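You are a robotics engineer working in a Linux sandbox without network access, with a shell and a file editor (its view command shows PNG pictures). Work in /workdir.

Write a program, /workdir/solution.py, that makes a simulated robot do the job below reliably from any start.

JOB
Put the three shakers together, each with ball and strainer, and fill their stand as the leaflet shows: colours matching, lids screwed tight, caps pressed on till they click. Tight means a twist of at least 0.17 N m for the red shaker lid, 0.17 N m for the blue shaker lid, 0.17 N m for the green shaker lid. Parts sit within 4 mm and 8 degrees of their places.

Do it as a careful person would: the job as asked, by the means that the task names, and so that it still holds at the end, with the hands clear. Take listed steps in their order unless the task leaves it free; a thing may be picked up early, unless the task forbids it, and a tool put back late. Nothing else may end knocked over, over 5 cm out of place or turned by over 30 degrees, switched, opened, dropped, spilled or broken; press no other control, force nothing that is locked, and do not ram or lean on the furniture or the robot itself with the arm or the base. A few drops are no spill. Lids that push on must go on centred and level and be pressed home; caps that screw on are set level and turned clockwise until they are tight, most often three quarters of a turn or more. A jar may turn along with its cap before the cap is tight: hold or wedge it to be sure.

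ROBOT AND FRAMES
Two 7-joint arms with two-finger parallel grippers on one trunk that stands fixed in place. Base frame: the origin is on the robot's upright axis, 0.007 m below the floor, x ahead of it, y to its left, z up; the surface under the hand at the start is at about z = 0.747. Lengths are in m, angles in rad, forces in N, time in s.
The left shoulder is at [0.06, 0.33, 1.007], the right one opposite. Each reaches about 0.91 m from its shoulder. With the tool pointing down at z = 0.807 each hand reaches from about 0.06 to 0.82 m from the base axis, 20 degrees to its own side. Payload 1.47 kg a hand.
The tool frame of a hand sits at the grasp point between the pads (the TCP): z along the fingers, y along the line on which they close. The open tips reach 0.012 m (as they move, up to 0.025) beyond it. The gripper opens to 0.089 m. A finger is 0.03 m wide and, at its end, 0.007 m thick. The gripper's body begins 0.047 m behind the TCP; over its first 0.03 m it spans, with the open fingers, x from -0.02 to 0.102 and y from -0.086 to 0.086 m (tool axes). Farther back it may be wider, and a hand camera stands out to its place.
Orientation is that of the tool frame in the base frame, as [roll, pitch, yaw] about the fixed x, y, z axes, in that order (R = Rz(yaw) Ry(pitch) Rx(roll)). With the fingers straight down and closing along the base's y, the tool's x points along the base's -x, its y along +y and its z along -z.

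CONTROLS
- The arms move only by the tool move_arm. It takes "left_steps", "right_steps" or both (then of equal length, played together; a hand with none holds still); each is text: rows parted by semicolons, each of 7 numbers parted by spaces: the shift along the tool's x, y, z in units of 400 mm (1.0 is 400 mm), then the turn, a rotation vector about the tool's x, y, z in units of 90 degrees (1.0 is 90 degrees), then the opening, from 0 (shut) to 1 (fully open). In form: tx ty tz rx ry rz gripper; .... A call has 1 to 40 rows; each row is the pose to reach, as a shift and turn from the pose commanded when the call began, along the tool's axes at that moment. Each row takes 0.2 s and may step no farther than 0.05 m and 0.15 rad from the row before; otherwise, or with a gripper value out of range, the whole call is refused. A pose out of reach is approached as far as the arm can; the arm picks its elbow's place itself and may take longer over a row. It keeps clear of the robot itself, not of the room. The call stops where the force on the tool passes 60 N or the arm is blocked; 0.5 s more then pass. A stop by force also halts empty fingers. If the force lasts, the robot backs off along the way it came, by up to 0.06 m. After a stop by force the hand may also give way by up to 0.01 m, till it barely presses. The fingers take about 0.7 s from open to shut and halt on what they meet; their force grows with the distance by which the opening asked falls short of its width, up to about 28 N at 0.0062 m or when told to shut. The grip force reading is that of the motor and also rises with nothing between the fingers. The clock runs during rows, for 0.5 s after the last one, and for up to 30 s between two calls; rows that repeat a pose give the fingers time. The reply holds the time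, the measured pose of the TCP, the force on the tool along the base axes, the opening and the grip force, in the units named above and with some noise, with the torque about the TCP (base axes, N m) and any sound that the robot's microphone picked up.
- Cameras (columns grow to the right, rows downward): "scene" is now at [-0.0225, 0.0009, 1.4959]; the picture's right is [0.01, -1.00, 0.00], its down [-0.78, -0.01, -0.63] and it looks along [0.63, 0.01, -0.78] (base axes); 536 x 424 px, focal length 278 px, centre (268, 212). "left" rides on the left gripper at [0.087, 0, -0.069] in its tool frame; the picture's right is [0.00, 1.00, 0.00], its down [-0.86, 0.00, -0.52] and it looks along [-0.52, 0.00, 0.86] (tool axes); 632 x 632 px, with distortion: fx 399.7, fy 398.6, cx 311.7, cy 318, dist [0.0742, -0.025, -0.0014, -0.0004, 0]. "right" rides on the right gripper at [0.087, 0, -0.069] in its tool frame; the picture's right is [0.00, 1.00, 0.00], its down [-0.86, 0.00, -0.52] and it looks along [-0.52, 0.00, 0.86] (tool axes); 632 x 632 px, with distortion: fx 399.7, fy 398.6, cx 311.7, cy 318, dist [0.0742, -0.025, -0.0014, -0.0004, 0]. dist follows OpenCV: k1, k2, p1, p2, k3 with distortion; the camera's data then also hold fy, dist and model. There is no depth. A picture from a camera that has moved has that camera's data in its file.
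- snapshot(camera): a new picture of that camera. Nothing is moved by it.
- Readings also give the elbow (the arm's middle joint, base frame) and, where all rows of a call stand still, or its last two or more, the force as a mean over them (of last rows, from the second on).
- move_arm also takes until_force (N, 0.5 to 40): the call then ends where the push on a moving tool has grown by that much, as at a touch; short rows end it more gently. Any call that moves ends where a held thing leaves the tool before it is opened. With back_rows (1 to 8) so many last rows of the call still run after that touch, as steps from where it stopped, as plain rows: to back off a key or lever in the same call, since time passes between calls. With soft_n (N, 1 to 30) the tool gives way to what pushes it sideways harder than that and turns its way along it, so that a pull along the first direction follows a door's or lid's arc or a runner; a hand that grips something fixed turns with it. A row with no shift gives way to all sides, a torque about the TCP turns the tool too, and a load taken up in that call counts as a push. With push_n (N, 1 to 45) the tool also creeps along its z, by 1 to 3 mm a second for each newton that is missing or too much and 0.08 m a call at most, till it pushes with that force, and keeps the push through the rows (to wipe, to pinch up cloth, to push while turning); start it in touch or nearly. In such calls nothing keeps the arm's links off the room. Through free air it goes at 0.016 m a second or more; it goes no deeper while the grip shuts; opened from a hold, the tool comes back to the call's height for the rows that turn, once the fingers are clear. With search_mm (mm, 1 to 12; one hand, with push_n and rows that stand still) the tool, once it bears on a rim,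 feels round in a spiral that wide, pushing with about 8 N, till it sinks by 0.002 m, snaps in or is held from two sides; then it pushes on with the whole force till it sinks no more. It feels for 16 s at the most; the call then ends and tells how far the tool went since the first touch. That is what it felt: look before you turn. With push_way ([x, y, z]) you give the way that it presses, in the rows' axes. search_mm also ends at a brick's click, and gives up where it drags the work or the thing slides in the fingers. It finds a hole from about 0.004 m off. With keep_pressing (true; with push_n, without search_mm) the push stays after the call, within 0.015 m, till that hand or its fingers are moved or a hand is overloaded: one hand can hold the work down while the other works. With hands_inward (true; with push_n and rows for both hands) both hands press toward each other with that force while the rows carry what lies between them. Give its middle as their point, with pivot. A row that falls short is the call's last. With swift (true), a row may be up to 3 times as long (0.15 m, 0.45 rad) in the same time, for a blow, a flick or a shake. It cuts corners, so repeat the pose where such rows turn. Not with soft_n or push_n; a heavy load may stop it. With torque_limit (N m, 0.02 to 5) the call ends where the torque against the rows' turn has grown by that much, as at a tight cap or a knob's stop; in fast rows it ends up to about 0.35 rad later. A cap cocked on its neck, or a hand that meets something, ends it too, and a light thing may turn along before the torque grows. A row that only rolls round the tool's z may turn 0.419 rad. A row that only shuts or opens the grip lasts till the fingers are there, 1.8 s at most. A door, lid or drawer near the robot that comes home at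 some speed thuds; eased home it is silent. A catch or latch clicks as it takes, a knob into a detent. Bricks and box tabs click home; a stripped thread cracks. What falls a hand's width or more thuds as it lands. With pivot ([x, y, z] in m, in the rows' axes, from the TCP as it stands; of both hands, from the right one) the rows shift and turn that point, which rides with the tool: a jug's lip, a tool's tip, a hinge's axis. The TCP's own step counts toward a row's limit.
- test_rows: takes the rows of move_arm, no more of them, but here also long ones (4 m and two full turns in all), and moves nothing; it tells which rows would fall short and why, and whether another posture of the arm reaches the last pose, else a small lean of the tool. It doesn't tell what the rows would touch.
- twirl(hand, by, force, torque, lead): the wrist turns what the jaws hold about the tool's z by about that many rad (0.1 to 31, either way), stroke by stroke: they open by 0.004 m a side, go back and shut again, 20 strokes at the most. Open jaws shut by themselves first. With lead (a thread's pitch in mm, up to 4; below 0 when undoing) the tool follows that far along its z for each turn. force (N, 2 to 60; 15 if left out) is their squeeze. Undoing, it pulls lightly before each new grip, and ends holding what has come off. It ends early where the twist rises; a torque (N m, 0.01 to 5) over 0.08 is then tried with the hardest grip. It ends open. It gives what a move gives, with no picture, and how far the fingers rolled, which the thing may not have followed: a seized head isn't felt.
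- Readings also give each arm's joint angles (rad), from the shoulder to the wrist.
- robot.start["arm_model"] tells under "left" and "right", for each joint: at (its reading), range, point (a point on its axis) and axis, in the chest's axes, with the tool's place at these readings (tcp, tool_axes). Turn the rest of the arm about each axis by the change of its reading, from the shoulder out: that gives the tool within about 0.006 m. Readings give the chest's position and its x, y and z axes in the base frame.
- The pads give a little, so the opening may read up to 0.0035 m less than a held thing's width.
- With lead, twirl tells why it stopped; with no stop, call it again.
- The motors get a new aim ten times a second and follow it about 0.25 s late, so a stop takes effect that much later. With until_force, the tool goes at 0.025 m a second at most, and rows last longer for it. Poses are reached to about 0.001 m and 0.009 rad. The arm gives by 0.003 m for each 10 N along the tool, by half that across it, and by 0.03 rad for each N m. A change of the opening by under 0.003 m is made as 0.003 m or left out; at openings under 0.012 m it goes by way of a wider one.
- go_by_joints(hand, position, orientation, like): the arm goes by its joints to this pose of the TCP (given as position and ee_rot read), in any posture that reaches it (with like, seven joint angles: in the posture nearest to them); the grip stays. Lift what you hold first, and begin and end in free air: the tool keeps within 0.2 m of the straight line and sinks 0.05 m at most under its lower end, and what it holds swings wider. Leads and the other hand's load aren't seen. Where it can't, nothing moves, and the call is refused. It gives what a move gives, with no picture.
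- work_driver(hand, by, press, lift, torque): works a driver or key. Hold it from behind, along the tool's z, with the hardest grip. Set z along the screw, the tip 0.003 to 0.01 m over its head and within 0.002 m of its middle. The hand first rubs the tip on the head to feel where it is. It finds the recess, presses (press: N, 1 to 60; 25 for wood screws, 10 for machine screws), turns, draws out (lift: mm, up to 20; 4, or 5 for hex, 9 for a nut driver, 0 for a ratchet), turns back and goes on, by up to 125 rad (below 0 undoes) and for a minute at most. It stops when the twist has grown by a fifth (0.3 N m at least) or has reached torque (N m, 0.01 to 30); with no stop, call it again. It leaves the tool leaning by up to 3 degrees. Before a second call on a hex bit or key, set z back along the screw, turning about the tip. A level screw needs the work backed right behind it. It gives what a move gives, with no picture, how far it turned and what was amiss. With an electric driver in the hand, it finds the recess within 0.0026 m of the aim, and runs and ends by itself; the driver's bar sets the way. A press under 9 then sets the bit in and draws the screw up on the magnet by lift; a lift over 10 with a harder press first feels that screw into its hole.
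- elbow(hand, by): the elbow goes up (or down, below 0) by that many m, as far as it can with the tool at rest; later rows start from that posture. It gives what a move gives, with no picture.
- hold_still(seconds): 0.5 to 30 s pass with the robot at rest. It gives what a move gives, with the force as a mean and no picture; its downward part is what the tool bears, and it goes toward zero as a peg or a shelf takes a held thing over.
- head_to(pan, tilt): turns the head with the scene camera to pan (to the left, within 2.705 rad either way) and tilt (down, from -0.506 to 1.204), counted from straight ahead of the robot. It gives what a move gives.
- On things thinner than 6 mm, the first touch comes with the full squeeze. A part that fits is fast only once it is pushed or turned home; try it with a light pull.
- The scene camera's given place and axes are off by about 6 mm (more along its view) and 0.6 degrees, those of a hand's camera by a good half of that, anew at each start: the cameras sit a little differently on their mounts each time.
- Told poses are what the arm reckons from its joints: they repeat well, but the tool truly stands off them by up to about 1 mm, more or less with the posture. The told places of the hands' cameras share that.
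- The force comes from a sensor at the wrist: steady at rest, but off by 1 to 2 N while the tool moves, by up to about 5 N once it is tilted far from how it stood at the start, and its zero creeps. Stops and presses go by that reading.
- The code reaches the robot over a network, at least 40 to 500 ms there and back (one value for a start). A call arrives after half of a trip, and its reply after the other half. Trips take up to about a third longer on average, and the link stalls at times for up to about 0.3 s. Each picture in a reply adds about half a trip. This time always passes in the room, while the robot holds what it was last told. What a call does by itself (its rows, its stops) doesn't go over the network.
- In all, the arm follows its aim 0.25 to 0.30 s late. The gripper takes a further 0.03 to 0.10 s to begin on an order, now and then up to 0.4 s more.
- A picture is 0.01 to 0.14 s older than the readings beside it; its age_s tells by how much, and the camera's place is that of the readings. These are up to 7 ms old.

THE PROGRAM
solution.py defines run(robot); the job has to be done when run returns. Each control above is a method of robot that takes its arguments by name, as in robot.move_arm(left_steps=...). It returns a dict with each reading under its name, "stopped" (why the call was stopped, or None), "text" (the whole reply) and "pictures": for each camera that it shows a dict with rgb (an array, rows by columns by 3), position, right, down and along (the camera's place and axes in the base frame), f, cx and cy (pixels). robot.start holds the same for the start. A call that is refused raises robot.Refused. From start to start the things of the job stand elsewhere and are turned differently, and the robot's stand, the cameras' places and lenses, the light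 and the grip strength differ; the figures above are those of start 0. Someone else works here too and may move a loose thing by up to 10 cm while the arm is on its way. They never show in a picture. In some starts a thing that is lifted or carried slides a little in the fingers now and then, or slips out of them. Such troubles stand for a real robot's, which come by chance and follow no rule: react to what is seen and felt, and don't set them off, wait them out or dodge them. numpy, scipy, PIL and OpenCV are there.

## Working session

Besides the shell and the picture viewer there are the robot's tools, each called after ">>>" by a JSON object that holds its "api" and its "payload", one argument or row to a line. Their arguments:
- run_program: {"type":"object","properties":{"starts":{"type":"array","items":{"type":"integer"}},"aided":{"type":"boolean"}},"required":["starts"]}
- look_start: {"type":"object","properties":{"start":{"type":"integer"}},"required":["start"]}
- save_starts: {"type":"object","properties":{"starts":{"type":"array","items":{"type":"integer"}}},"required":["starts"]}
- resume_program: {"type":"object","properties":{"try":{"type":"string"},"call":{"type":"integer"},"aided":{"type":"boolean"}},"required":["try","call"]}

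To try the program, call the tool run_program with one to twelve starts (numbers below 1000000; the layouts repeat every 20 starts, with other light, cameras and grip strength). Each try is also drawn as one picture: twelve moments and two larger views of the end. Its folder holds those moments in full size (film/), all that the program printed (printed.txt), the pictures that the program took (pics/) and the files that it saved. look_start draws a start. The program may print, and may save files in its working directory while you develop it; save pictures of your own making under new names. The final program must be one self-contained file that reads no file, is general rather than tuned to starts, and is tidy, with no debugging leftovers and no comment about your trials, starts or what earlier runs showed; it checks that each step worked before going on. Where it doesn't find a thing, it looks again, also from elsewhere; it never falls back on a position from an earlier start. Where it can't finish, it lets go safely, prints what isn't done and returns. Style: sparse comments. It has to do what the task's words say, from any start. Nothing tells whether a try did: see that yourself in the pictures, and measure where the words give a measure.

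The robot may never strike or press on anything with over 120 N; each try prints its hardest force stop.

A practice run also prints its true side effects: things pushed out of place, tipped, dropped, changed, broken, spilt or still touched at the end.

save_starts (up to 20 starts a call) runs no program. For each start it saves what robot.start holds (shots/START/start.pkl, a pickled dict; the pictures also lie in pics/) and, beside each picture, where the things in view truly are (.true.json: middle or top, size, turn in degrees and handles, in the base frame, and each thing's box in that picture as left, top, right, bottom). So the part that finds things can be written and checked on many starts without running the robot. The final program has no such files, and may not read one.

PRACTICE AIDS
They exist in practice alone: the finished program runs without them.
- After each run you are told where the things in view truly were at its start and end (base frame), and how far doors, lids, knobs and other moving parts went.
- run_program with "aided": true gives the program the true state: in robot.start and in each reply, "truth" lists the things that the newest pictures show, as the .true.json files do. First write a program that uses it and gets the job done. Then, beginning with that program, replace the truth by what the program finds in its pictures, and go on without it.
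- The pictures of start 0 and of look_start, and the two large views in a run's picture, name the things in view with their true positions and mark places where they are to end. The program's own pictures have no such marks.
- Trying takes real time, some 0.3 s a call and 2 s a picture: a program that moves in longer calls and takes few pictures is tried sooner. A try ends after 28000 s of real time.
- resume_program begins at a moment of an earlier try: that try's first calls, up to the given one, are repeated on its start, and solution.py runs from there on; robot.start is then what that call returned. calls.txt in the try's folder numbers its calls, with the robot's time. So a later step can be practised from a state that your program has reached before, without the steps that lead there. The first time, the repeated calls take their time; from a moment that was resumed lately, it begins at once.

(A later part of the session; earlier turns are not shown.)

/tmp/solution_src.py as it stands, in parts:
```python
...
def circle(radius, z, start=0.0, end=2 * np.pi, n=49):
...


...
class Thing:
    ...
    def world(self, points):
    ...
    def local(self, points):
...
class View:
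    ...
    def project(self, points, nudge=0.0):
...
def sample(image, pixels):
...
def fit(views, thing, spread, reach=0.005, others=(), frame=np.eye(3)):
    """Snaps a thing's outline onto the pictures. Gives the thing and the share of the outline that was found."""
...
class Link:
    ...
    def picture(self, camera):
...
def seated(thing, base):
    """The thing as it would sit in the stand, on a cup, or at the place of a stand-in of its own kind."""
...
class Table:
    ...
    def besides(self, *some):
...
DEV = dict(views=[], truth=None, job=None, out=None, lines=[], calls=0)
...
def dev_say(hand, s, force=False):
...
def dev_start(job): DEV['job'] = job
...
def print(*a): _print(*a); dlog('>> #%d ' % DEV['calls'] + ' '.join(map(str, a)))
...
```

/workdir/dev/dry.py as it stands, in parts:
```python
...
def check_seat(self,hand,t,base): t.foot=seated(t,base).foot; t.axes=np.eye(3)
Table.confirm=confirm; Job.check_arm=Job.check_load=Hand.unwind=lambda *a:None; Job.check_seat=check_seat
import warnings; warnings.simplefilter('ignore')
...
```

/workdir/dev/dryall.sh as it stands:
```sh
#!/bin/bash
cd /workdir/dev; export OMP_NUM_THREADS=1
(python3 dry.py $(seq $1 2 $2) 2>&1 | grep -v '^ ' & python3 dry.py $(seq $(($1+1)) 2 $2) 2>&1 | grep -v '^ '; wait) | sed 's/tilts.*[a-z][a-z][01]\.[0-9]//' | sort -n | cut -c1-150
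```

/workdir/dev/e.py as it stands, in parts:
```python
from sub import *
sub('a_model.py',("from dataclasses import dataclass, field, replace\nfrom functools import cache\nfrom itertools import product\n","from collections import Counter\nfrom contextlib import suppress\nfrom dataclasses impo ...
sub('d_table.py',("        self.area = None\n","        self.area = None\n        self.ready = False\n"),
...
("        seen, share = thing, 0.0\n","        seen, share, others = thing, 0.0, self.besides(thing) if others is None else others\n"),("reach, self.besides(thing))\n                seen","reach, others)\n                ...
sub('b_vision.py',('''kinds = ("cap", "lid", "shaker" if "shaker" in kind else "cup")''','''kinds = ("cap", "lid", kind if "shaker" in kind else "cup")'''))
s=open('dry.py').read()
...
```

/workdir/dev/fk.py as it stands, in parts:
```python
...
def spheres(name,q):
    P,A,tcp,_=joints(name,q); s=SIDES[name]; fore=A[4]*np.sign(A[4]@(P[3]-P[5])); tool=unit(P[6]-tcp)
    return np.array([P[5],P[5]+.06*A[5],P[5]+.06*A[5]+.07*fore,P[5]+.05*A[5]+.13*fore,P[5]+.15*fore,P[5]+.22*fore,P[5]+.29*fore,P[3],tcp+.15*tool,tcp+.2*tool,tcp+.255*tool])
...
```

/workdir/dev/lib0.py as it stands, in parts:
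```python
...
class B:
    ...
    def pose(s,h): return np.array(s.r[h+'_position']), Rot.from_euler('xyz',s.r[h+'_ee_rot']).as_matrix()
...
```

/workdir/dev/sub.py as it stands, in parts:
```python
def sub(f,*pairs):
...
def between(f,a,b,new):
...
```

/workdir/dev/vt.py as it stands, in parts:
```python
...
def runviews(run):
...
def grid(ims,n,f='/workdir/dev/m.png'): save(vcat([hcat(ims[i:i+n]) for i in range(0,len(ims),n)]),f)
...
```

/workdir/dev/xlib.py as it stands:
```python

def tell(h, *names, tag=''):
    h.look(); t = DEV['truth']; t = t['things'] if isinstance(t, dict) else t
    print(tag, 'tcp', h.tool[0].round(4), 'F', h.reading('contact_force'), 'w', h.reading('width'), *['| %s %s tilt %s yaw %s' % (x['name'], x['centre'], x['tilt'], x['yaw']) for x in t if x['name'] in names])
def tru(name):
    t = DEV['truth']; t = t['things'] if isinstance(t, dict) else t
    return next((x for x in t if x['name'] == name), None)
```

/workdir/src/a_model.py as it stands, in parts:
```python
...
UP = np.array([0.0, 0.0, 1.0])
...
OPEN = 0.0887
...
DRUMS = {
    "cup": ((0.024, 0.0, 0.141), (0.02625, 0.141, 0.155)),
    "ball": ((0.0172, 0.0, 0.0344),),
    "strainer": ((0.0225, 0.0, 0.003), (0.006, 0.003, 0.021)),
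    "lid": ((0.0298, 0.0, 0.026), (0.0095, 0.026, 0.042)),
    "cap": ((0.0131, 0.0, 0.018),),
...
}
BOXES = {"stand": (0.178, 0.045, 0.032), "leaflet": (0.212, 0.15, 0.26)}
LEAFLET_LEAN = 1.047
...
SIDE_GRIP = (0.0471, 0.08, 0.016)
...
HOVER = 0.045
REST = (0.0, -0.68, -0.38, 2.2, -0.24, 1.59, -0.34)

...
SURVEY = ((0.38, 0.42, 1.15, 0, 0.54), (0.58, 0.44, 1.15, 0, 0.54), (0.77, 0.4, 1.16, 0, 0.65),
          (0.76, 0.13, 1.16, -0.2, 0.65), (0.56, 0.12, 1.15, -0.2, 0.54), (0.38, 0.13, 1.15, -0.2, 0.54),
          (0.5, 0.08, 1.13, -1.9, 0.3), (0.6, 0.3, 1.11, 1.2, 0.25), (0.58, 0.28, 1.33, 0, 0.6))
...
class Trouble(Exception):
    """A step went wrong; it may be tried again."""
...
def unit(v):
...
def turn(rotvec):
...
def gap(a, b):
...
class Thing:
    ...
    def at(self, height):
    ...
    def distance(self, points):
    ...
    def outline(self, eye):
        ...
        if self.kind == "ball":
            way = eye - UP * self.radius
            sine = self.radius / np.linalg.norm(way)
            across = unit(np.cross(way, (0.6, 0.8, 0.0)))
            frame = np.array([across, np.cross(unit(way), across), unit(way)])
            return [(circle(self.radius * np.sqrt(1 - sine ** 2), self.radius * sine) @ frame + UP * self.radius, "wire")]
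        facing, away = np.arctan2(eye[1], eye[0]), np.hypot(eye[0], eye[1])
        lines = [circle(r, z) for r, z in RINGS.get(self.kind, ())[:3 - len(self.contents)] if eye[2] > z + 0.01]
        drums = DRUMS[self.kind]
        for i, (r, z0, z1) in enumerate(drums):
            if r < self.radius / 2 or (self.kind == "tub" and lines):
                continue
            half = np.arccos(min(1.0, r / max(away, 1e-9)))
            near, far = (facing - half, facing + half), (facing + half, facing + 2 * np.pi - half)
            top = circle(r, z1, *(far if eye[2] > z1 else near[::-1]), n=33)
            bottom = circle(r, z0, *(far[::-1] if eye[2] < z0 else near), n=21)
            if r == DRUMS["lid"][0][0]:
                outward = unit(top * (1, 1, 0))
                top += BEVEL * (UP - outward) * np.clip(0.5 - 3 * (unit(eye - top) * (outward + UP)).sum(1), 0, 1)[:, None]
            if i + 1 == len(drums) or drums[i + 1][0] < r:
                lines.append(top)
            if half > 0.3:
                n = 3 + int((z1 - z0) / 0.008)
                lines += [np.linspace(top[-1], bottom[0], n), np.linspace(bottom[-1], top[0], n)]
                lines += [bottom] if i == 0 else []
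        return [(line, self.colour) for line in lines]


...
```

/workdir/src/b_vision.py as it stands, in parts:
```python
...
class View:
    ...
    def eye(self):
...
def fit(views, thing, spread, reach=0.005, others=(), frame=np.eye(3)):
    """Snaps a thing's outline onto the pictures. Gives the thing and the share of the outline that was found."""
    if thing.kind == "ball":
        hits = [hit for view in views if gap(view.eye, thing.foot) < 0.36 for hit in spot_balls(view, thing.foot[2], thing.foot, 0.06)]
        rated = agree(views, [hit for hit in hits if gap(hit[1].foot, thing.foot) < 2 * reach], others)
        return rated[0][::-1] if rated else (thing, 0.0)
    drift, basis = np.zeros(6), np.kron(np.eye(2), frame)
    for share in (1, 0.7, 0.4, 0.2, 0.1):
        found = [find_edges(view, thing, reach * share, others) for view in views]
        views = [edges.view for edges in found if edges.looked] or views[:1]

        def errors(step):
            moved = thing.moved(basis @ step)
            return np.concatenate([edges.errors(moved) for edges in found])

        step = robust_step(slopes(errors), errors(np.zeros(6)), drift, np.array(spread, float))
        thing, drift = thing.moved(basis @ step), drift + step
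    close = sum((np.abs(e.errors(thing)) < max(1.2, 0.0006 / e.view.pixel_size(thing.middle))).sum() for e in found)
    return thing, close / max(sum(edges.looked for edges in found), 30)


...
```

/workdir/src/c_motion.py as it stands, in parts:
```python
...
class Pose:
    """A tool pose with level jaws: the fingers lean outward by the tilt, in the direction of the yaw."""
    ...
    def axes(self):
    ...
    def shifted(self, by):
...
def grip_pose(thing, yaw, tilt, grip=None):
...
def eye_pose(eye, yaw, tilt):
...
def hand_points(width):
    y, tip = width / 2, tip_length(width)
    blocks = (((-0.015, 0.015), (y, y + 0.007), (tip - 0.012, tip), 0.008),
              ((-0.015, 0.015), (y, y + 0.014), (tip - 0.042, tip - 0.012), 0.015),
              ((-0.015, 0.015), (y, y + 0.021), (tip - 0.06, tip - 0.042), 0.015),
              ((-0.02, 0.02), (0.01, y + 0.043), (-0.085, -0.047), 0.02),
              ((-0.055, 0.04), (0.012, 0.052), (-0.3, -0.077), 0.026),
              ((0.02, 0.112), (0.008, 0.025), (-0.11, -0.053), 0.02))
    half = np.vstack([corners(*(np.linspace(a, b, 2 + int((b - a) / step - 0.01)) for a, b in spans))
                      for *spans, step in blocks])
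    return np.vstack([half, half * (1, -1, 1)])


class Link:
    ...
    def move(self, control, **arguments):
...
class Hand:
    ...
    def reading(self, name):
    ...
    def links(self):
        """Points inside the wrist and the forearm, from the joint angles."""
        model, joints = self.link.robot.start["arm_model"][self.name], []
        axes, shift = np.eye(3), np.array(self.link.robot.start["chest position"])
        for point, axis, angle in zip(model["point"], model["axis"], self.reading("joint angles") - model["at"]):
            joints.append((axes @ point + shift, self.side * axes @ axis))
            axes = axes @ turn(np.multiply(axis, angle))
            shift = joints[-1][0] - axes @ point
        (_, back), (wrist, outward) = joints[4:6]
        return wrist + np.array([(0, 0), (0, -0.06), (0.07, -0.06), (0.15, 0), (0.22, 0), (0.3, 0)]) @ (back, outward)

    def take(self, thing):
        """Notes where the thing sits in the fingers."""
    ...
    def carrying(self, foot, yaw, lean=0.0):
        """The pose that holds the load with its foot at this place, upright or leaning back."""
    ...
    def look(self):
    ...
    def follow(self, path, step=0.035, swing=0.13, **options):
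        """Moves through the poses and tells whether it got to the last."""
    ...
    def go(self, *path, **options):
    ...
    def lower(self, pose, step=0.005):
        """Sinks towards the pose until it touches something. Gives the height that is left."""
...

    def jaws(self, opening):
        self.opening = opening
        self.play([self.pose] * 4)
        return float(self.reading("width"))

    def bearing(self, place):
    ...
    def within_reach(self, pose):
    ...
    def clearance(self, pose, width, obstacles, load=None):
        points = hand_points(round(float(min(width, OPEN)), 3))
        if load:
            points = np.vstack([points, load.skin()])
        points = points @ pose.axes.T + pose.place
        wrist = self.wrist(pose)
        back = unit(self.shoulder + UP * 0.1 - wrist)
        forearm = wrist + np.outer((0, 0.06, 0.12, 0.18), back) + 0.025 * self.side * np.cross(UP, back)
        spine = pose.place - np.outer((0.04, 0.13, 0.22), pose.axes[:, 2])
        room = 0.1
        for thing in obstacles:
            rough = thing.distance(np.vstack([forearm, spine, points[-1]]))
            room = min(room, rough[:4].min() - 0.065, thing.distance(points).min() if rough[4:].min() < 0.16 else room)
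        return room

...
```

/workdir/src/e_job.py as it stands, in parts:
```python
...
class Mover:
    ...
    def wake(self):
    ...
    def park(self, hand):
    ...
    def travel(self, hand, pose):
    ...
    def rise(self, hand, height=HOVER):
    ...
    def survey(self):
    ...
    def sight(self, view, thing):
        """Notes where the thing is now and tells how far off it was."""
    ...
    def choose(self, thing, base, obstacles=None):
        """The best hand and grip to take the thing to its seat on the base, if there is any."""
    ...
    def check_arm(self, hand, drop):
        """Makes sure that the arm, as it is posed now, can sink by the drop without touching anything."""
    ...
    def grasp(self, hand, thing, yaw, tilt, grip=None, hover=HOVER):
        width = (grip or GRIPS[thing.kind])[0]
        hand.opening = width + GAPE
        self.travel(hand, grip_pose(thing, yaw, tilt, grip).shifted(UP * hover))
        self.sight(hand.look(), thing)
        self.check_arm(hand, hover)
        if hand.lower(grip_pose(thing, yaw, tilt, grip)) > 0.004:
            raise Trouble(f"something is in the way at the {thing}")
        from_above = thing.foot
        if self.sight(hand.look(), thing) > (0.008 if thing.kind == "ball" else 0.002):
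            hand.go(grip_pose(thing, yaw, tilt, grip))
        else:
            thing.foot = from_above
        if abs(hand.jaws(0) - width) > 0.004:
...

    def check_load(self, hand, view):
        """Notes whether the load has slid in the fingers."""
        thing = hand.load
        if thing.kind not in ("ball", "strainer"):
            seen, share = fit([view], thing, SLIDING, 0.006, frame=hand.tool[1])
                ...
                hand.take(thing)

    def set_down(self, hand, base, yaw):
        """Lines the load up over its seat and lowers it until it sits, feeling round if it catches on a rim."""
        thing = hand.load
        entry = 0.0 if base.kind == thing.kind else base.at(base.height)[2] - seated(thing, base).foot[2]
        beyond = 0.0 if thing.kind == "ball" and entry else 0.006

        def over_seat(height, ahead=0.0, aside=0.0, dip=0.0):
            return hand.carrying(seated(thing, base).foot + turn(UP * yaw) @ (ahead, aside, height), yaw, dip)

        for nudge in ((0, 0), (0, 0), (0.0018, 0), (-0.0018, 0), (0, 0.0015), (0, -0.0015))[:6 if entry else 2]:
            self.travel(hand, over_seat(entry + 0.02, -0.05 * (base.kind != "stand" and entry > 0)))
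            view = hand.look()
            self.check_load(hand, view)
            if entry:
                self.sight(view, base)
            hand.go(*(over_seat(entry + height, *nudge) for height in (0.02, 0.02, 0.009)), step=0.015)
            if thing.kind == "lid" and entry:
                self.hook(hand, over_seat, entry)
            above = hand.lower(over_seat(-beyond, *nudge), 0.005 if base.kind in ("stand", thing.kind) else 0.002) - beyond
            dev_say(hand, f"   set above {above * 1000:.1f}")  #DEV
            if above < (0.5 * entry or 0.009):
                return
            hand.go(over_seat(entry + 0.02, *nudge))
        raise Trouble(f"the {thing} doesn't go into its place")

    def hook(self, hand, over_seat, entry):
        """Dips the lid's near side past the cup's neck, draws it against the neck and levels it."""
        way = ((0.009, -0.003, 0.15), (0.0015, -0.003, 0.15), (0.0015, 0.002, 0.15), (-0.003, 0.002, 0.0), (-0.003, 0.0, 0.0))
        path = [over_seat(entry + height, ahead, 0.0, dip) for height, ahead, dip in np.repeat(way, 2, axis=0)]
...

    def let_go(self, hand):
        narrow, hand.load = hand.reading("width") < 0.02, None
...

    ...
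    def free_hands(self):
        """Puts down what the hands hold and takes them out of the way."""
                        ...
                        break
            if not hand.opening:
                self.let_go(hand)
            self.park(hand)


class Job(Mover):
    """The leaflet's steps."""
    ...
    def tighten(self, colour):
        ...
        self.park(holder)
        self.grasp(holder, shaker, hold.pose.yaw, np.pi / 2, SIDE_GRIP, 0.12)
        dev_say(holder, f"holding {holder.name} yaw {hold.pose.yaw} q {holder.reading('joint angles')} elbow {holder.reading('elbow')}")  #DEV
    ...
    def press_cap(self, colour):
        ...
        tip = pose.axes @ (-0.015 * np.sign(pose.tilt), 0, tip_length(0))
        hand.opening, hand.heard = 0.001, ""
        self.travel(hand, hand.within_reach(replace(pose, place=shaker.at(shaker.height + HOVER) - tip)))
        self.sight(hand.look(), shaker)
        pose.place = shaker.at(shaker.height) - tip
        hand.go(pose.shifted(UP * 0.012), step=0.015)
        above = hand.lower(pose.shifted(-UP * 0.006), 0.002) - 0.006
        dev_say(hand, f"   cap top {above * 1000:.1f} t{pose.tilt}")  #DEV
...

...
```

View /workdir/dev/m.png

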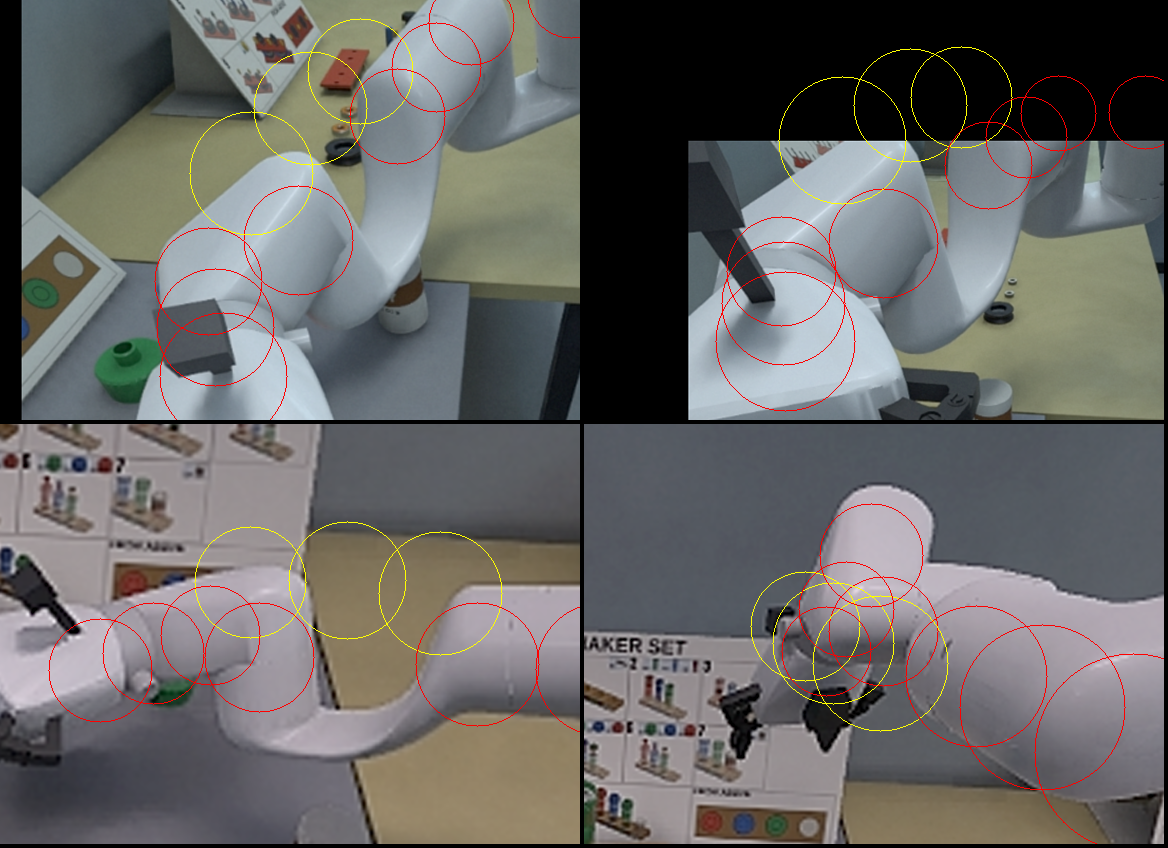

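```bash
cd /workdir/dev && export OMP_NUM_THREADS=1 && python3 - <<'EOF' 2>&1 | tail
from vt import *
ims=[]
for r in ('024_start69','024_start63','024_start75'):
    R=runviews(r)
    for k in [k for k in R.meta if any(t['kind']=='tub' for _,t in R.meta[k]['fits'])][:2]:
        v=R[k]; t=[t for _,t in v.fits if t.kind=='tub'][0]; t.foot[2]=v.meta['floor']; t=fit([v],t,(.01,.01,0,0,0,0))[0]
        e=t.local(v.eye); f=np.arctan2(e[1],e[0]); zs=np.arange(.084,0,-.0003)
        P=np.array([circle(.026,z,f-1.2,f+1.2,190) for z in zs]); im=sample(v.picture['rgb'],v.project(t.world(P))).copy()
        for z in range(10,84,10): cv2.putText(im,'-%d'%z,(0,int((84-z)/.3)+4),0,.4,(255,255,0))
        ims.append(im)
grid(ims,6)
EOF
```

```text
(no output)
```

View /workdir/dev/m.png

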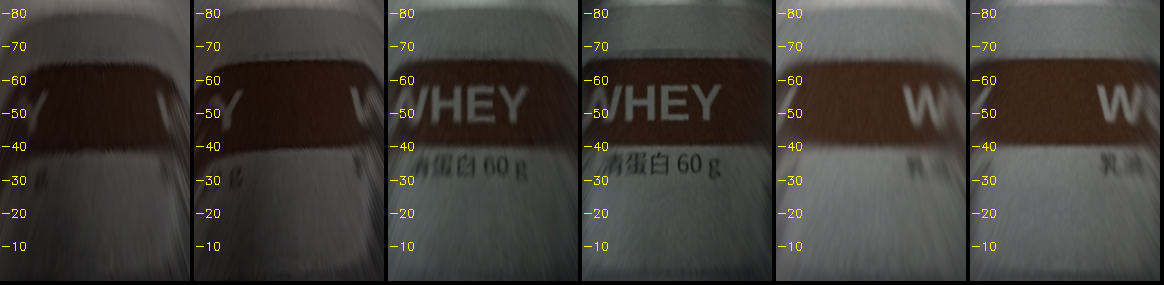

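```bash
cd /workdir/dev && cat > /tmp/e1.py <<'EOF'
import sys; sys.path.insert(0,'/workdir/dev')
from sub import *
sub('a_model.py',
('''BOXES = {''','''UNDER_RINGS = {"strainer": -0.01965, "lid": -0.0273, "cap": -0.0105, "tub": 0.026}
TUB_BAND = ((0.026, 0.04, -1), (0.027, 0.068, 1))
BOXES = {'''),
('''        drums = DRUMS[self.kind]
        for i''','''        if eye[2] < -0.01 and self.kind in UNDER_RINGS:
            lines.append(circle(-UNDER_RINGS[self.kind], 0))
        drums = () if self.kind == "tub" and self.lean < 0.5 else DRUMS[self.kind]
        if self.kind == "tub":
            lines += [circle(r, z, facing - way, facing + way, 21) for r, z, way in TUB_BAND]
        for i'''),
(''' or (self.kind == "tub" and lines):''',':'),
('''                lines += [bottom] if i == 0 else []
''','''            if i == 0 and (half > 0.3 or eye[2] < z0):
                lines.append(bottom)
'''),
('''            if i + 1 == len(drums) or drums[i + 1][0] < r:''','''            if (i + 1 == len(drums) or drums[i + 1][0] < r) and (half > 0.3 or eye[2] > z1):'''),
)
sub('b_vision.py',
('''    return thing, close / max(sum(edges.looked for edges in found), 30)''',
'''    looked = sum(edges.looked for edges in found)
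    # A load may hide nearly all of the stand, which then has the benefit of the doubt.
    return thing, (close + (thing.kind == "stand") * 0.5 * max(30 - looked, 0)) / max(looked, 30)'''))
sub('c_motion.py',
('[(0, 0), (0, -0.06), (0.07, -0.06), (0.15, 0)','[(0, -0.025), (0, 0.055), (0.06, 0.055), (0.11, 0.03), (0.15, 0)'),
('(-0.3, -0.077)','(-0.325, -0.077)'),
('''        forearm = wrist + np.outer((0, 0.06, 0.12, 0.18), back) + 0.025 * self.side * np.cross(UP, back)
''','''        ways = np.outer((0, 0.06, 0.12, 0.18), back), np.outer((-0.07, -0.14), pose.axes[:, 2])
        forearm = wrist + np.vstack(ways) - 0.025 * self.side * np.cross(UP, back)
'''),
('rough[:4].min() - 0.065,','rough[:6].min() - 0.065,'),('rough[4:]','rough[6:]'),
('''    def jaws(self''','''    def raise_elbow(self, height):
        by = height - self.reading("elbow")[2]
        if by > 0.01:
            self.link.move("elbow", hand=self.name, by=float(by))
            self.aim = self.tool

    def jaws(self'''),
)
sub('e_job.py',
('''        self.sight(hand.look(), thing)
        self.check_arm(hand, hover)
        if hand.lower(grip_pose(thing, yaw, tilt, grip)) > 0.004:
            raise Trouble(f"something is in the way at the {thing}")
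''','''        if grip is SIDE_GRIP:
            hand.raise_elbow(self.table.floor + 0.4)
        self.sight(hand.look(), thing)
        for drop in np.arange(hover, 0.001, -HOVER):
            self.check_arm(hand, drop)
            if hand.lower(grip_pose(thing, yaw, tilt, grip).shifted(UP * (drop - HOVER))) > 0.004:
                raise Trouble(f"something is in the way at the {thing}")
'''),
('SIDE_GRIP, 0.12)','SIDE_GRIP, 3 * HOVER)'),
('''        hand.opening, hand.heard = 0.001, ""
''','''        hand.opening, hand.heard = OPEN, ""
'''),
('''        pose.place = shaker.at(shaker.height) - tip
''','''        pose.place = shaker.at(shaker.height) - tip
        hand.jaws(0.001)
'''),
('''            if not hand.opening:
                self.let_go(hand)
''','''            if not hand.opening:
                self.let_go(hand)
            if hand.pose is not hand.home:
                self.rise(hand, max(0, self.table.floor + 0.24 - hand.pose.place[2]))
'''),
)
between('e_job.py','    def set_down(self','    def let_go(','''    def set_down(self, hand, base, yaw):
        """Lines the load up over its seat and lowers it until it sits, trying other ways if it catches on a rim."""
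        thing = hand.load
        entry = 0.0 if base.kind == thing.kind else base.at(base.height)[2] - seated(thing, base).foot[2]
        beyond = 0.0 if thing.kind == "ball" and entry else 0.006

        def over_seat(height, ahead=0.0, aside=0.0, dip=0.0):
            return hand.carrying(seated(thing, base).foot + turn(UP * yaw) @ (ahead, aside, height), yaw, dip)

        for attempt, (ahead, aside) in enumerate(NUDGES if entry else NUDGES[:2]):
            self.travel(hand, over_seat(entry + 0.02, -0.05 * (base.kind != "stand" and entry > 0)))
            view = hand.look()
            self.check_load(hand, view)
            if entry:
                self.sight(view, base)
            hand.go(*(over_seat(entry + height, ahead, aside) for height in (0.02, 0.02, 0.009)), step=0.015)
            if entry and (thing.kind == "lid" or (attempt and thing.radius > 0.02)):
                pull = 1 if thing.kind == "lid" else -1
                path = [over_seat(entry + height, ahead + pull * shift, aside, dip) for height, shift, dip in np.repeat(HOOK, 2, axis=0)]
                hand.follow(path, step=0.002, swing=0.04, until_force=3)
            above = hand.lower(over_seat(-beyond, ahead, aside), 0.002) - beyond
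            dev_say(hand, f"   set above {above * 1000:.1f}")  #DEV
            if above < (0.5 * entry or 0.009):
                return
            hand.go(over_seat(entry + 0.02, ahead, aside))
        raise Trouble(f"the {thing} doesn't go into its place")

''')
sub('a_model.py',('''REST = (''','''NUDGES = ((0, 0), (0, 0), (0.0018, 0), (-0.0018, 0), (0, 0.0015), (0, -0.0015))
# Height over the rim, shift and lean of a part that dips one side past the rim, is drawn against it and levels out.
HOOK = ((0.009, -0.003, 0.15), (0.0015, -0.003, 0.15), (0.0015, 0.002, 0.15), (-0.003, 0.002, 0.0), (-0.003, 0.0, 0.0))
REST = ('''))
s=open('dry.py').read()
s=s.replace("Job.check_arm=","Hand.raise_elbow=Job.check_arm=")
open('dry.py','w').write(s)
s=open('fk.py').read()
s=s.replace("tool=unit(P[6]-tcp)","tool=unit(P[6]-tcp); A=A*s")
open('fk.py','w').write(s)
EOF
python3 /tmp/e1.py && export OMP_NUM_THREADS=1 && python3 t10.py '024*' tub 2>&1 | tail -12; ./dryall.sh 0 19 | grep -v " ok"; cat > x2.py <<'EOF'
def _run(robot):
    j = Job(robot); dev_start(j); T = j.table; j.wake(); j.survey(); rng = np.random.default_rng(int(T.floor * 1e6)); out = []
    todo = [t for k in ('cap', 'strainer', 'lid', 'tub') for t in T.things if t.kind == k] + [min([t for t in T.things if t.kind == 'cup'], key=lambda t: gap(t.foot, (.6, .2)))]
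    for i, t in enumerate(todo):
        try:
            c = j.choose(t, t); h = c.hand
            j.grasp(h, t, c.yaw_from, c.tilt); h.take(t)
            lean = (0, 1.4, 2.0)[i % 3] if i < 9 else 1.2
            j.rise(h, 0.2 if not lean else 0.1)
            if lean:
                place = np.array([*t.foot[:2], T.floor + 0.3]); yaw = h.bearing(place) - h.side * 1.3
                h.follow([h.within_reach(replace(h.pose, place=place)), h.within_reach(Pose(place, yaw, lean))])
                h.raise_elbow(T.floor + .45)
                room = min(h.links[:, 2].min() - T.floor, *(u.distance(h.links).min() for u in T.besides(t))) - .05
                h.lower(h.pose.shifted(-UP * min(room, h.clearance(h.pose, .08, T.besides(t)) + .1, .22)))
            h.load = None; h.jaws(OPEN); t.foot[2] = T.floor; t.axes = np.eye(3); j.free_hands()
        except Trouble as e:
            print(t, e); j.free_hands()
    for h in j.hands:
        h.opening = OPEN
        for x, y, z, yaw, tilt in SURVEY:
            j.travel(h, h.within_reach(eye_pose(np.array([x, y * h.side, z]), yaw * h.side, tilt))); h.look()
        j.park(h)
EOF
cd ..; ./build.sh x dev/x2.py
```

```text
('tub', 0, 0.026, 0.04, 0.04) 36 [-0.21  0.07  1.   20.  ] sd 0.29
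('tub', 0, 0.027, 0.068, 0.068) 39 [-0.13  0.11  1.   20.  ] sd 0.10
('tub', 0, 0.027, 0.084, 0.084) 39 [ 0.    0.11  0.85 48.  ] sd 0.13
('tub', 0, 'hover') 19 [-0.26  0.18  0.18  0.85] [0.28 0.76 0.31] minq 0.65
('tub', 0, 'near') 10 [-0.21  0.05  0.15  0.71] [0.34 0.64 0.3 ] minq 0.54
('tub', 0, 'shut') 10 [-0.13 -0.01  0.14  0.76] [0.59 0.62 0.26] minq 0.51
1566 solution.py
```

```bash
cd /workdir && ls && cat build.sh && wc -l src/*.py && cat src/a_model.py
```

```text
build.sh
data
dev
pics
runs
shots
solution.py
src
start0
#!/bin/bash
# ./build.sh dev|final|x FILE
cd /workdir
if [ "$1" = final ]; then cat src/*.py | grep -v '#DEV' > solution.py; elif [ "$1" = x ]; then cat src/*.py dev/devlog.py dev/xlib.py $2 > solution.py; else cat src/*.py dev/devlog.py > solution.py; fi
python3 -B -c "import solution" && wc -l solution.py
  265 src/a_model.py
  372 src/b_vision.py
  274 src/c_motion.py
  110 src/d_table.py
  458 src/e_job.py
 1479 total
"""Puts the three shakers together and fills their stand, in the order of the leaflet."""
from collections import Counter
from contextlib import suppress
from dataclasses import dataclass, field, replace
from functools import cache, partial
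from itertools import product, takewhile

import cv2
import numpy as np
from scipy.spatial.transform import Rotation

UP = np.array([0.0, 0.0, 1.0])
COLOURS = ("red", "blue", "green")
SIDES = {"left": 1, "right": -1}
OPEN = 0.0887
CAMERA = np.array([0.087, 0.0, -0.069])
FINGER_EDGES = (((0.0151, 0.0507, 0.0101), (0.0151, 0.0467, 0.0101), 7),
                ((0.011, 0.04444, 0.0102), (-0.011, 0.04444, 0.0102), 13),
                ((-0.0148, 0.0446, 0.006), (-0.0148, 0.0446, -0.02), 13))

# Round parts are stacks of drums (radius, bottom, top); rings are edges (radius, height) on top,
# with a negative radius where the material lies outside.
DRUMS = {
    "cup": ((0.024, 0.0, 0.141), (0.02625, 0.141, 0.155)),
    "ball": ((0.0172, 0.0, 0.0344),),
    "strainer": ((0.0225, 0.0, 0.003), (0.006, 0.003, 0.021)),
    "lid": ((0.0298, 0.0, 0.026), (0.0095, 0.026, 0.042)),
    "cap": ((0.0131, 0.0, 0.018),),
    "tub": ((0.026, 0.0, 0.068), (0.027, 0.068, 0.084)),
    "loose shaker": ((0.024, 0.0, 0.148), (0.0298, 0.148, 0.174), (0.0095, 0.174, 0.19)),
    "shaker": ((0.024, 0.0, 0.142), (0.0298, 0.142, 0.168), (0.0095, 0.168, 0.184)),
    "capped shaker": ((0.024, 0.0, 0.142), (0.0298, 0.142, 0.168), (0.0131, 0.168, 0.188)),
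}
RINGS = {
    "cup": ((-0.0235, 0.155), (-0.0212, 0.142), (0.0212, 0.004)),
    "strainer": ((-0.01965, 0.003),),
    "lid": ((-0.0077, 0.042),),
    "loose shaker": ((-0.0077, 0.19),),
    "shaker": ((-0.0077, 0.184),),
    "tub": ((0.027, 0.084),),
}
UNDER_RINGS = {"strainer": -0.01965, "lid": -0.0273, "cap": -0.0105, "tub": 0.026}
TUB_BAND = ((0.026, 0.04, -1), (0.027, 0.068, 1))
BOXES = {"stand": (0.178, 0.045, 0.032), "leaflet": (0.212, 0.15, 0.26)}
LEAFLET_LEAN = 1.047
HOLES = {"red": (-0.135, 0.0253), "blue": (-0.045, 0.0253), "green": (0.045, 0.0253), "white": (0.135, 0.0273)}
HOLE_FLOOR = 0.008
BORE, BEVEL = 0.0215, 0.002
FILLING = ("ball", "strainer", "lid", "cap")
STAGES = ("cup", "cup", "cup", "loose shaker", "capped shaker")

# Width between the pads, height of the grip and how far the finger tips reach past the part's axis.
GRIPS = {
    "cup": (0.0515, 0.147, 0.02),
    "ball": (0.0344, 0.0, 0.012),
    "strainer": (0.0121, 0.0, 0.012),
    "lid": (0.0593, 0.0, 0.012),
    "cap": (0.0267, 0.0, 0.012),
    "tub": (0.054, 0.076, 0.018),
    "loose shaker": (0.0593, 0.162, 0.018),
    "shaker": (0.0593, 0.156, 0.018),
    "stand": (0.024, 0.026, 0.012),
}
SIDE_GRIP = (0.0471, 0.08, 0.016)
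SCREW_GRIP = (0.0593, 0.156, 0.011)
SEATS = {"ball": 0.154, "strainer": 0.142, "lid": 0.148, "cap": 0.172}
TILTS = (0.0, 0.2, -0.25, 0.4, 0.6, 0.8, 1.0, 1.2)
MOST_TILT = {"cup": 1.2, "ball": 1.0, "strainer": 0.8, "lid": 0.8, "cap": 0.6, "tub": 1.0, "loose shaker": 1.0, "shaker": 1.0}
GAPE, LET_GO = 0.024, 0.012
PITCH, TIGHT = 0.004, 0.4
FINGER_ROOM, LINK_RADIUS = 0.0055, 0.042
HOVER = 0.045
NUDGES = ((0, 0), (0, 0), (0.0018, 0), (-0.0018, 0), (0, 0.0015), (0, -0.0015))
# Height over the rim, shift and lean of a part that dips one side past the rim, is drawn against it and levels out.
HOOK = ((0.009, -0.003, 0.15), (0.0015, -0.003, 0.15), (0.0015, 0.002, 0.15), (-0.003, 0.002, 0.0), (-0.003, 0.0, 0.0))
REST = (0.0, -0.68, -0.38, 2.2, -0.24, 1.59, -0.34)

# How far a fit may shift and turn a thing, and the share of an outline that proves it.
STANDING = (0.01, 0.01, 0.001, 0, 0, 0)
TURNING = (0.01, 0.01, 0, 0, 0, 0.1)
SLIDING = (0.003, 0, 0.003, 0, 0.1, 0)
FREE = (0.003, 0.003, 0.003, 0.1, 0.1, 0)
SURE = 0.35

# Camera places, yaws and tilts from which the left hand looks over the table; the right one mirrors them.
SURVEY = ((0.38, 0.42, 1.15, 0, 0.54), (0.58, 0.44, 1.15, 0, 0.54), (0.77, 0.4, 1.16, 0, 0.65),
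          (0.76, 0.13, 1.16, -0.2, 0.65), (0.56, 0.12, 1.15, -0.2, 0.54), (0.38, 0.13, 1.15, -0.2, 0.54),
          (0.5, 0.08, 1.13, -1.9, 0.3), (0.6, 0.3, 1.11, 1.2, 0.25), (0.58, 0.28, 1.33, 0, 0.6))
LOG = []  #DEV


class Trouble(Exception):
    """A step went wrong; it may be tried again."""


class Moved(Trouble):
    """A thing was found at a new place; the step has to be planned again."""


def unit(v):
    return v / np.maximum(np.linalg.norm(v, axis=-1, keepdims=True), 1e-12)


def turn(rotvec):
    return cv2.Rodrigues(np.asarray(rotvec, float))[0]


def gap(a, b):
    return float(np.hypot(a[0] - b[0], a[1] - b[1]))


def circle(radius, z, start=0.0, end=2 * np.pi, n=49):
    a = np.linspace(start, end, n)
    return np.stack([abs(radius) * np.cos(a), radius * np.sin(a), np.full(n, z)], -1)


def corners(xs, ys, zs):
    return np.array([(x, y, z) for x in xs for y in ys for z in zs])


def tip_length(width):
    """How far the finger tips stand beyond the TCP at this opening."""
    return np.sqrt(0.055 ** 2 - (width / 2 - 0.0089) ** 2) - 0.030


@dataclass(eq=False)
class Thing:
    kind: str
    colour: str
    foot: np.ndarray
    axes: np.ndarray = field(default_factory=lambda: np.eye(3))
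    contents: tuple = ()
    fast: bool = False

    def __str__(self):
        return f"{self.colour} {self.kind}" if self.colour in COLOURS else self.kind

    @property
    def height(self):
        return BOXES[self.kind][2] if self.kind in BOXES else DRUMS[self.kind][-1][2]

    @property
    def radius(self):
        return np.hypot(*BOXES[self.kind][:2]) if self.kind in BOXES else max(d[0] for d in DRUMS[self.kind])

    @property
    def lean(self):
        return np.arccos(np.clip(self.axes[2, 2], -1, 1))

    @property
    def middle(self):
        return self.at(self.height / 2)

    def at(self, height):
        return self.foot + height * self.axes[:, 2]

    def world(self, points):
        return points @ self.axes.T + self.foot

    def local(self, points):
        return (points - self.foot) @ self.axes

    def moved(self, step):
        """The thing shifted by step[:3] and turned about its middle by step[3:]."""
        axes = turn(step[3:]) @ self.axes
        return replace(self, foot=self.middle + step[:3] - axes[:, 2] * self.height / 2, axes=axes)

    def skin(self):
        """Points all over the thing, from the top down."""
        if self.kind in BOXES:
            a, b, h = BOXES[self.kind]
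            return self.world(corners(np.linspace(-a, a, 19), np.linspace(-b, b, 6), np.linspace(h, 0, 2 + int(h / 0.02))))
        return self.world(np.vstack([circle(r, z, n=11) for r, z0, z1 in DRUMS[self.kind][::-1]
                                     for z in np.linspace(z1, z0, 2 + int((z1 - z0) / 0.03))]))

    def distance(self, points):
        q = self.local(points)
        if self.kind in BOXES:
            a, b, h = BOXES[self.kind]
            parts = [np.abs(q - UP * h / 2) - (a, b, h / 2)]
        elif self.kind == "ball":
            return np.linalg.norm(points - self.middle, axis=-1) - self.radius
        else:
            out = np.hypot(q[..., 0], q[..., 1])
            parts = [np.stack([out - r, np.abs(q[..., 2] - (z0 + z1) / 2) - (z1 - z0) / 2], -1)
                     for r, z0, z1 in DRUMS[self.kind]]
        return np.min([np.linalg.norm(np.maximum(d, 0), axis=-1) + np.minimum(d.max(-1), 0) for d in parts], axis=0)

    def hides(self, points, eye, margin):
        """Which of the points lie behind this thing, seen from the eye."""
        hidden = np.zeros(len(points), bool)
        q = self.local(points)
        way = self.local(eye) - q
        if self.kind in BOXES:
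            a, b, h = BOXES[self.kind]
            walls = np.array([(-a, -b, 0), (a, b, h)]) + [[-margin], [margin]]
            t0, t1 = np.sort((walls[:, None] - q) / (way + 1e-12), axis=0)
            return np.maximum(t0.max(1), 0) < np.minimum(t1.min(1), 1)
        rise = np.where(np.abs(way[:, 2]) < 1e-9, 1e-9, way[:, 2])
        nearest = -(q[:, :2] * way[:, :2]).sum(1) / ((way[:, :2] ** 2).sum(1) + 1e-12)
        for r, z0, z1 in DRUMS.get(self.kind, ()):
            t0, t1 = np.clip(np.sort([(z0 - margin - q[:, 2]) / rise, (z1 + margin - q[:, 2]) / rise], axis=0), 0, 1)
            closest = q[:, :2] + np.clip(nearest, t0, t1)[:, None] * way[:, :2]
            hidden |= (t1 > t0) & (np.linalg.norm(closest, axis=1) < r + margin)
        if self.kind == "cup":
            at_mouth = q + way * ((self.height - q[:, 2]) / rise)[:, None]
            hidden &= np.maximum(np.hypot(*at_mouth.T[:2]), np.hypot(*q.T[:2])) > BORE
        return hidden

    def outline(self, eye):
        """Lines (points in the thing's frame, ink) that run anticlockwise round the ink."""
        eye = self.local(eye)
        if self.kind in BOXES:
            a, b, h = BOXES[self.kind]
            ends = [(a, b, h), (-a, b, h), (-a, -b, h), (a, -b, h)]
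            lines = [(np.linspace(ends[i - 1], ends[i], 30), self.colour) for i in range(4)]
            if self.kind == "leaflet":
                return lines
            shows = (eye[0] < a, eye[1] < b, eye[0] > -a, eye[1] > -b)
            rims = [(circle(-r, h) + (x, 0, 0), "white") for x, r in HOLES.values()]
            return [line for line, shown in zip(lines, shows) if shown] + rims
        if self.kind == "ball":
            way = eye - UP * self.radius
            sine = self.radius / np.linalg.norm(way)
            across = unit(np.cross(way, (0.6, 0.8, 0.0)))
            frame = np.array([across, np.cross(unit(way), across), unit(way)])
            return [(circle(self.radius * np.sqrt(1 - sine ** 2), self.radius * sine) @ frame + UP * self.radius, "wire")]
        facing, away = np.arctan2(eye[1], eye[0]), np.hypot(eye[0], eye[1])
        lines = [circle(r, z) for r, z in RINGS.get(self.kind, ())[:3 - len(self.contents)] if eye[2] > z + 0.01]
        if eye[2] < -0.01 and self.kind in UNDER_RINGS:
            lines.append(circle(-UNDER_RINGS[self.kind], 0))
        drums = () if self.kind == "tub" and self.lean < 0.5 else DRUMS[self.kind]
        if self.kind == "tub":
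            lines += [circle(r, z, facing - way, facing + way, 21) for r, z, way in TUB_BAND]
        for i, (r, z0, z1) in enumerate(drums):
            if r < self.radius / 2:
                continue
            half = np.arccos(min(1.0, r / max(away, 1e-9)))
            near, far = (facing - half, facing + half), (facing + half, facing + 2 * np.pi - half)
            top = circle(r, z1, *(far if eye[2] > z1 else near[::-1]), n=33)
            bottom = circle(r, z0, *(far[::-1] if eye[2] < z0 else near), n=21)
            if r == DRUMS["lid"][0][0]:
                outward = unit(top * (1, 1, 0))
                top += BEVEL * (UP - outward) * np.clip(0.5 - 3 * (unit(eye - top) * (outward + UP)).sum(1), 0, 1)[:, None]
            if (i + 1 == len(drums) or drums[i + 1][0] < r) and (half > 0.3 or eye[2] > z1):
                lines.append(top)
            if half > 0.3:
                n = 3 + int((z1 - z0) / 0.008)
                lines += [np.linspace(top[-1], bottom[0], n), np.linspace(bottom[-1], top[0], n)]
            if i == 0 and (half > 0.3 or eye[2] < z0):
                lines.append(bottom)
        return [(line, self.colour) for line in lines]


class Fingers(Thing):
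    """A hand's own open fingers, at the pose of its tool."""
    height = 0.0

    def hides(self, points, eye, margin):
        return np.zeros(len(points), bool)

    def outline(self, eye):
        lines = [np.linspace(a, b, n) for a, b, n in FINGER_EDGES]
        return [(line, "black") for line in lines] + [(line[::-1] * (1, -1, 1), "black") for line in lines]
```

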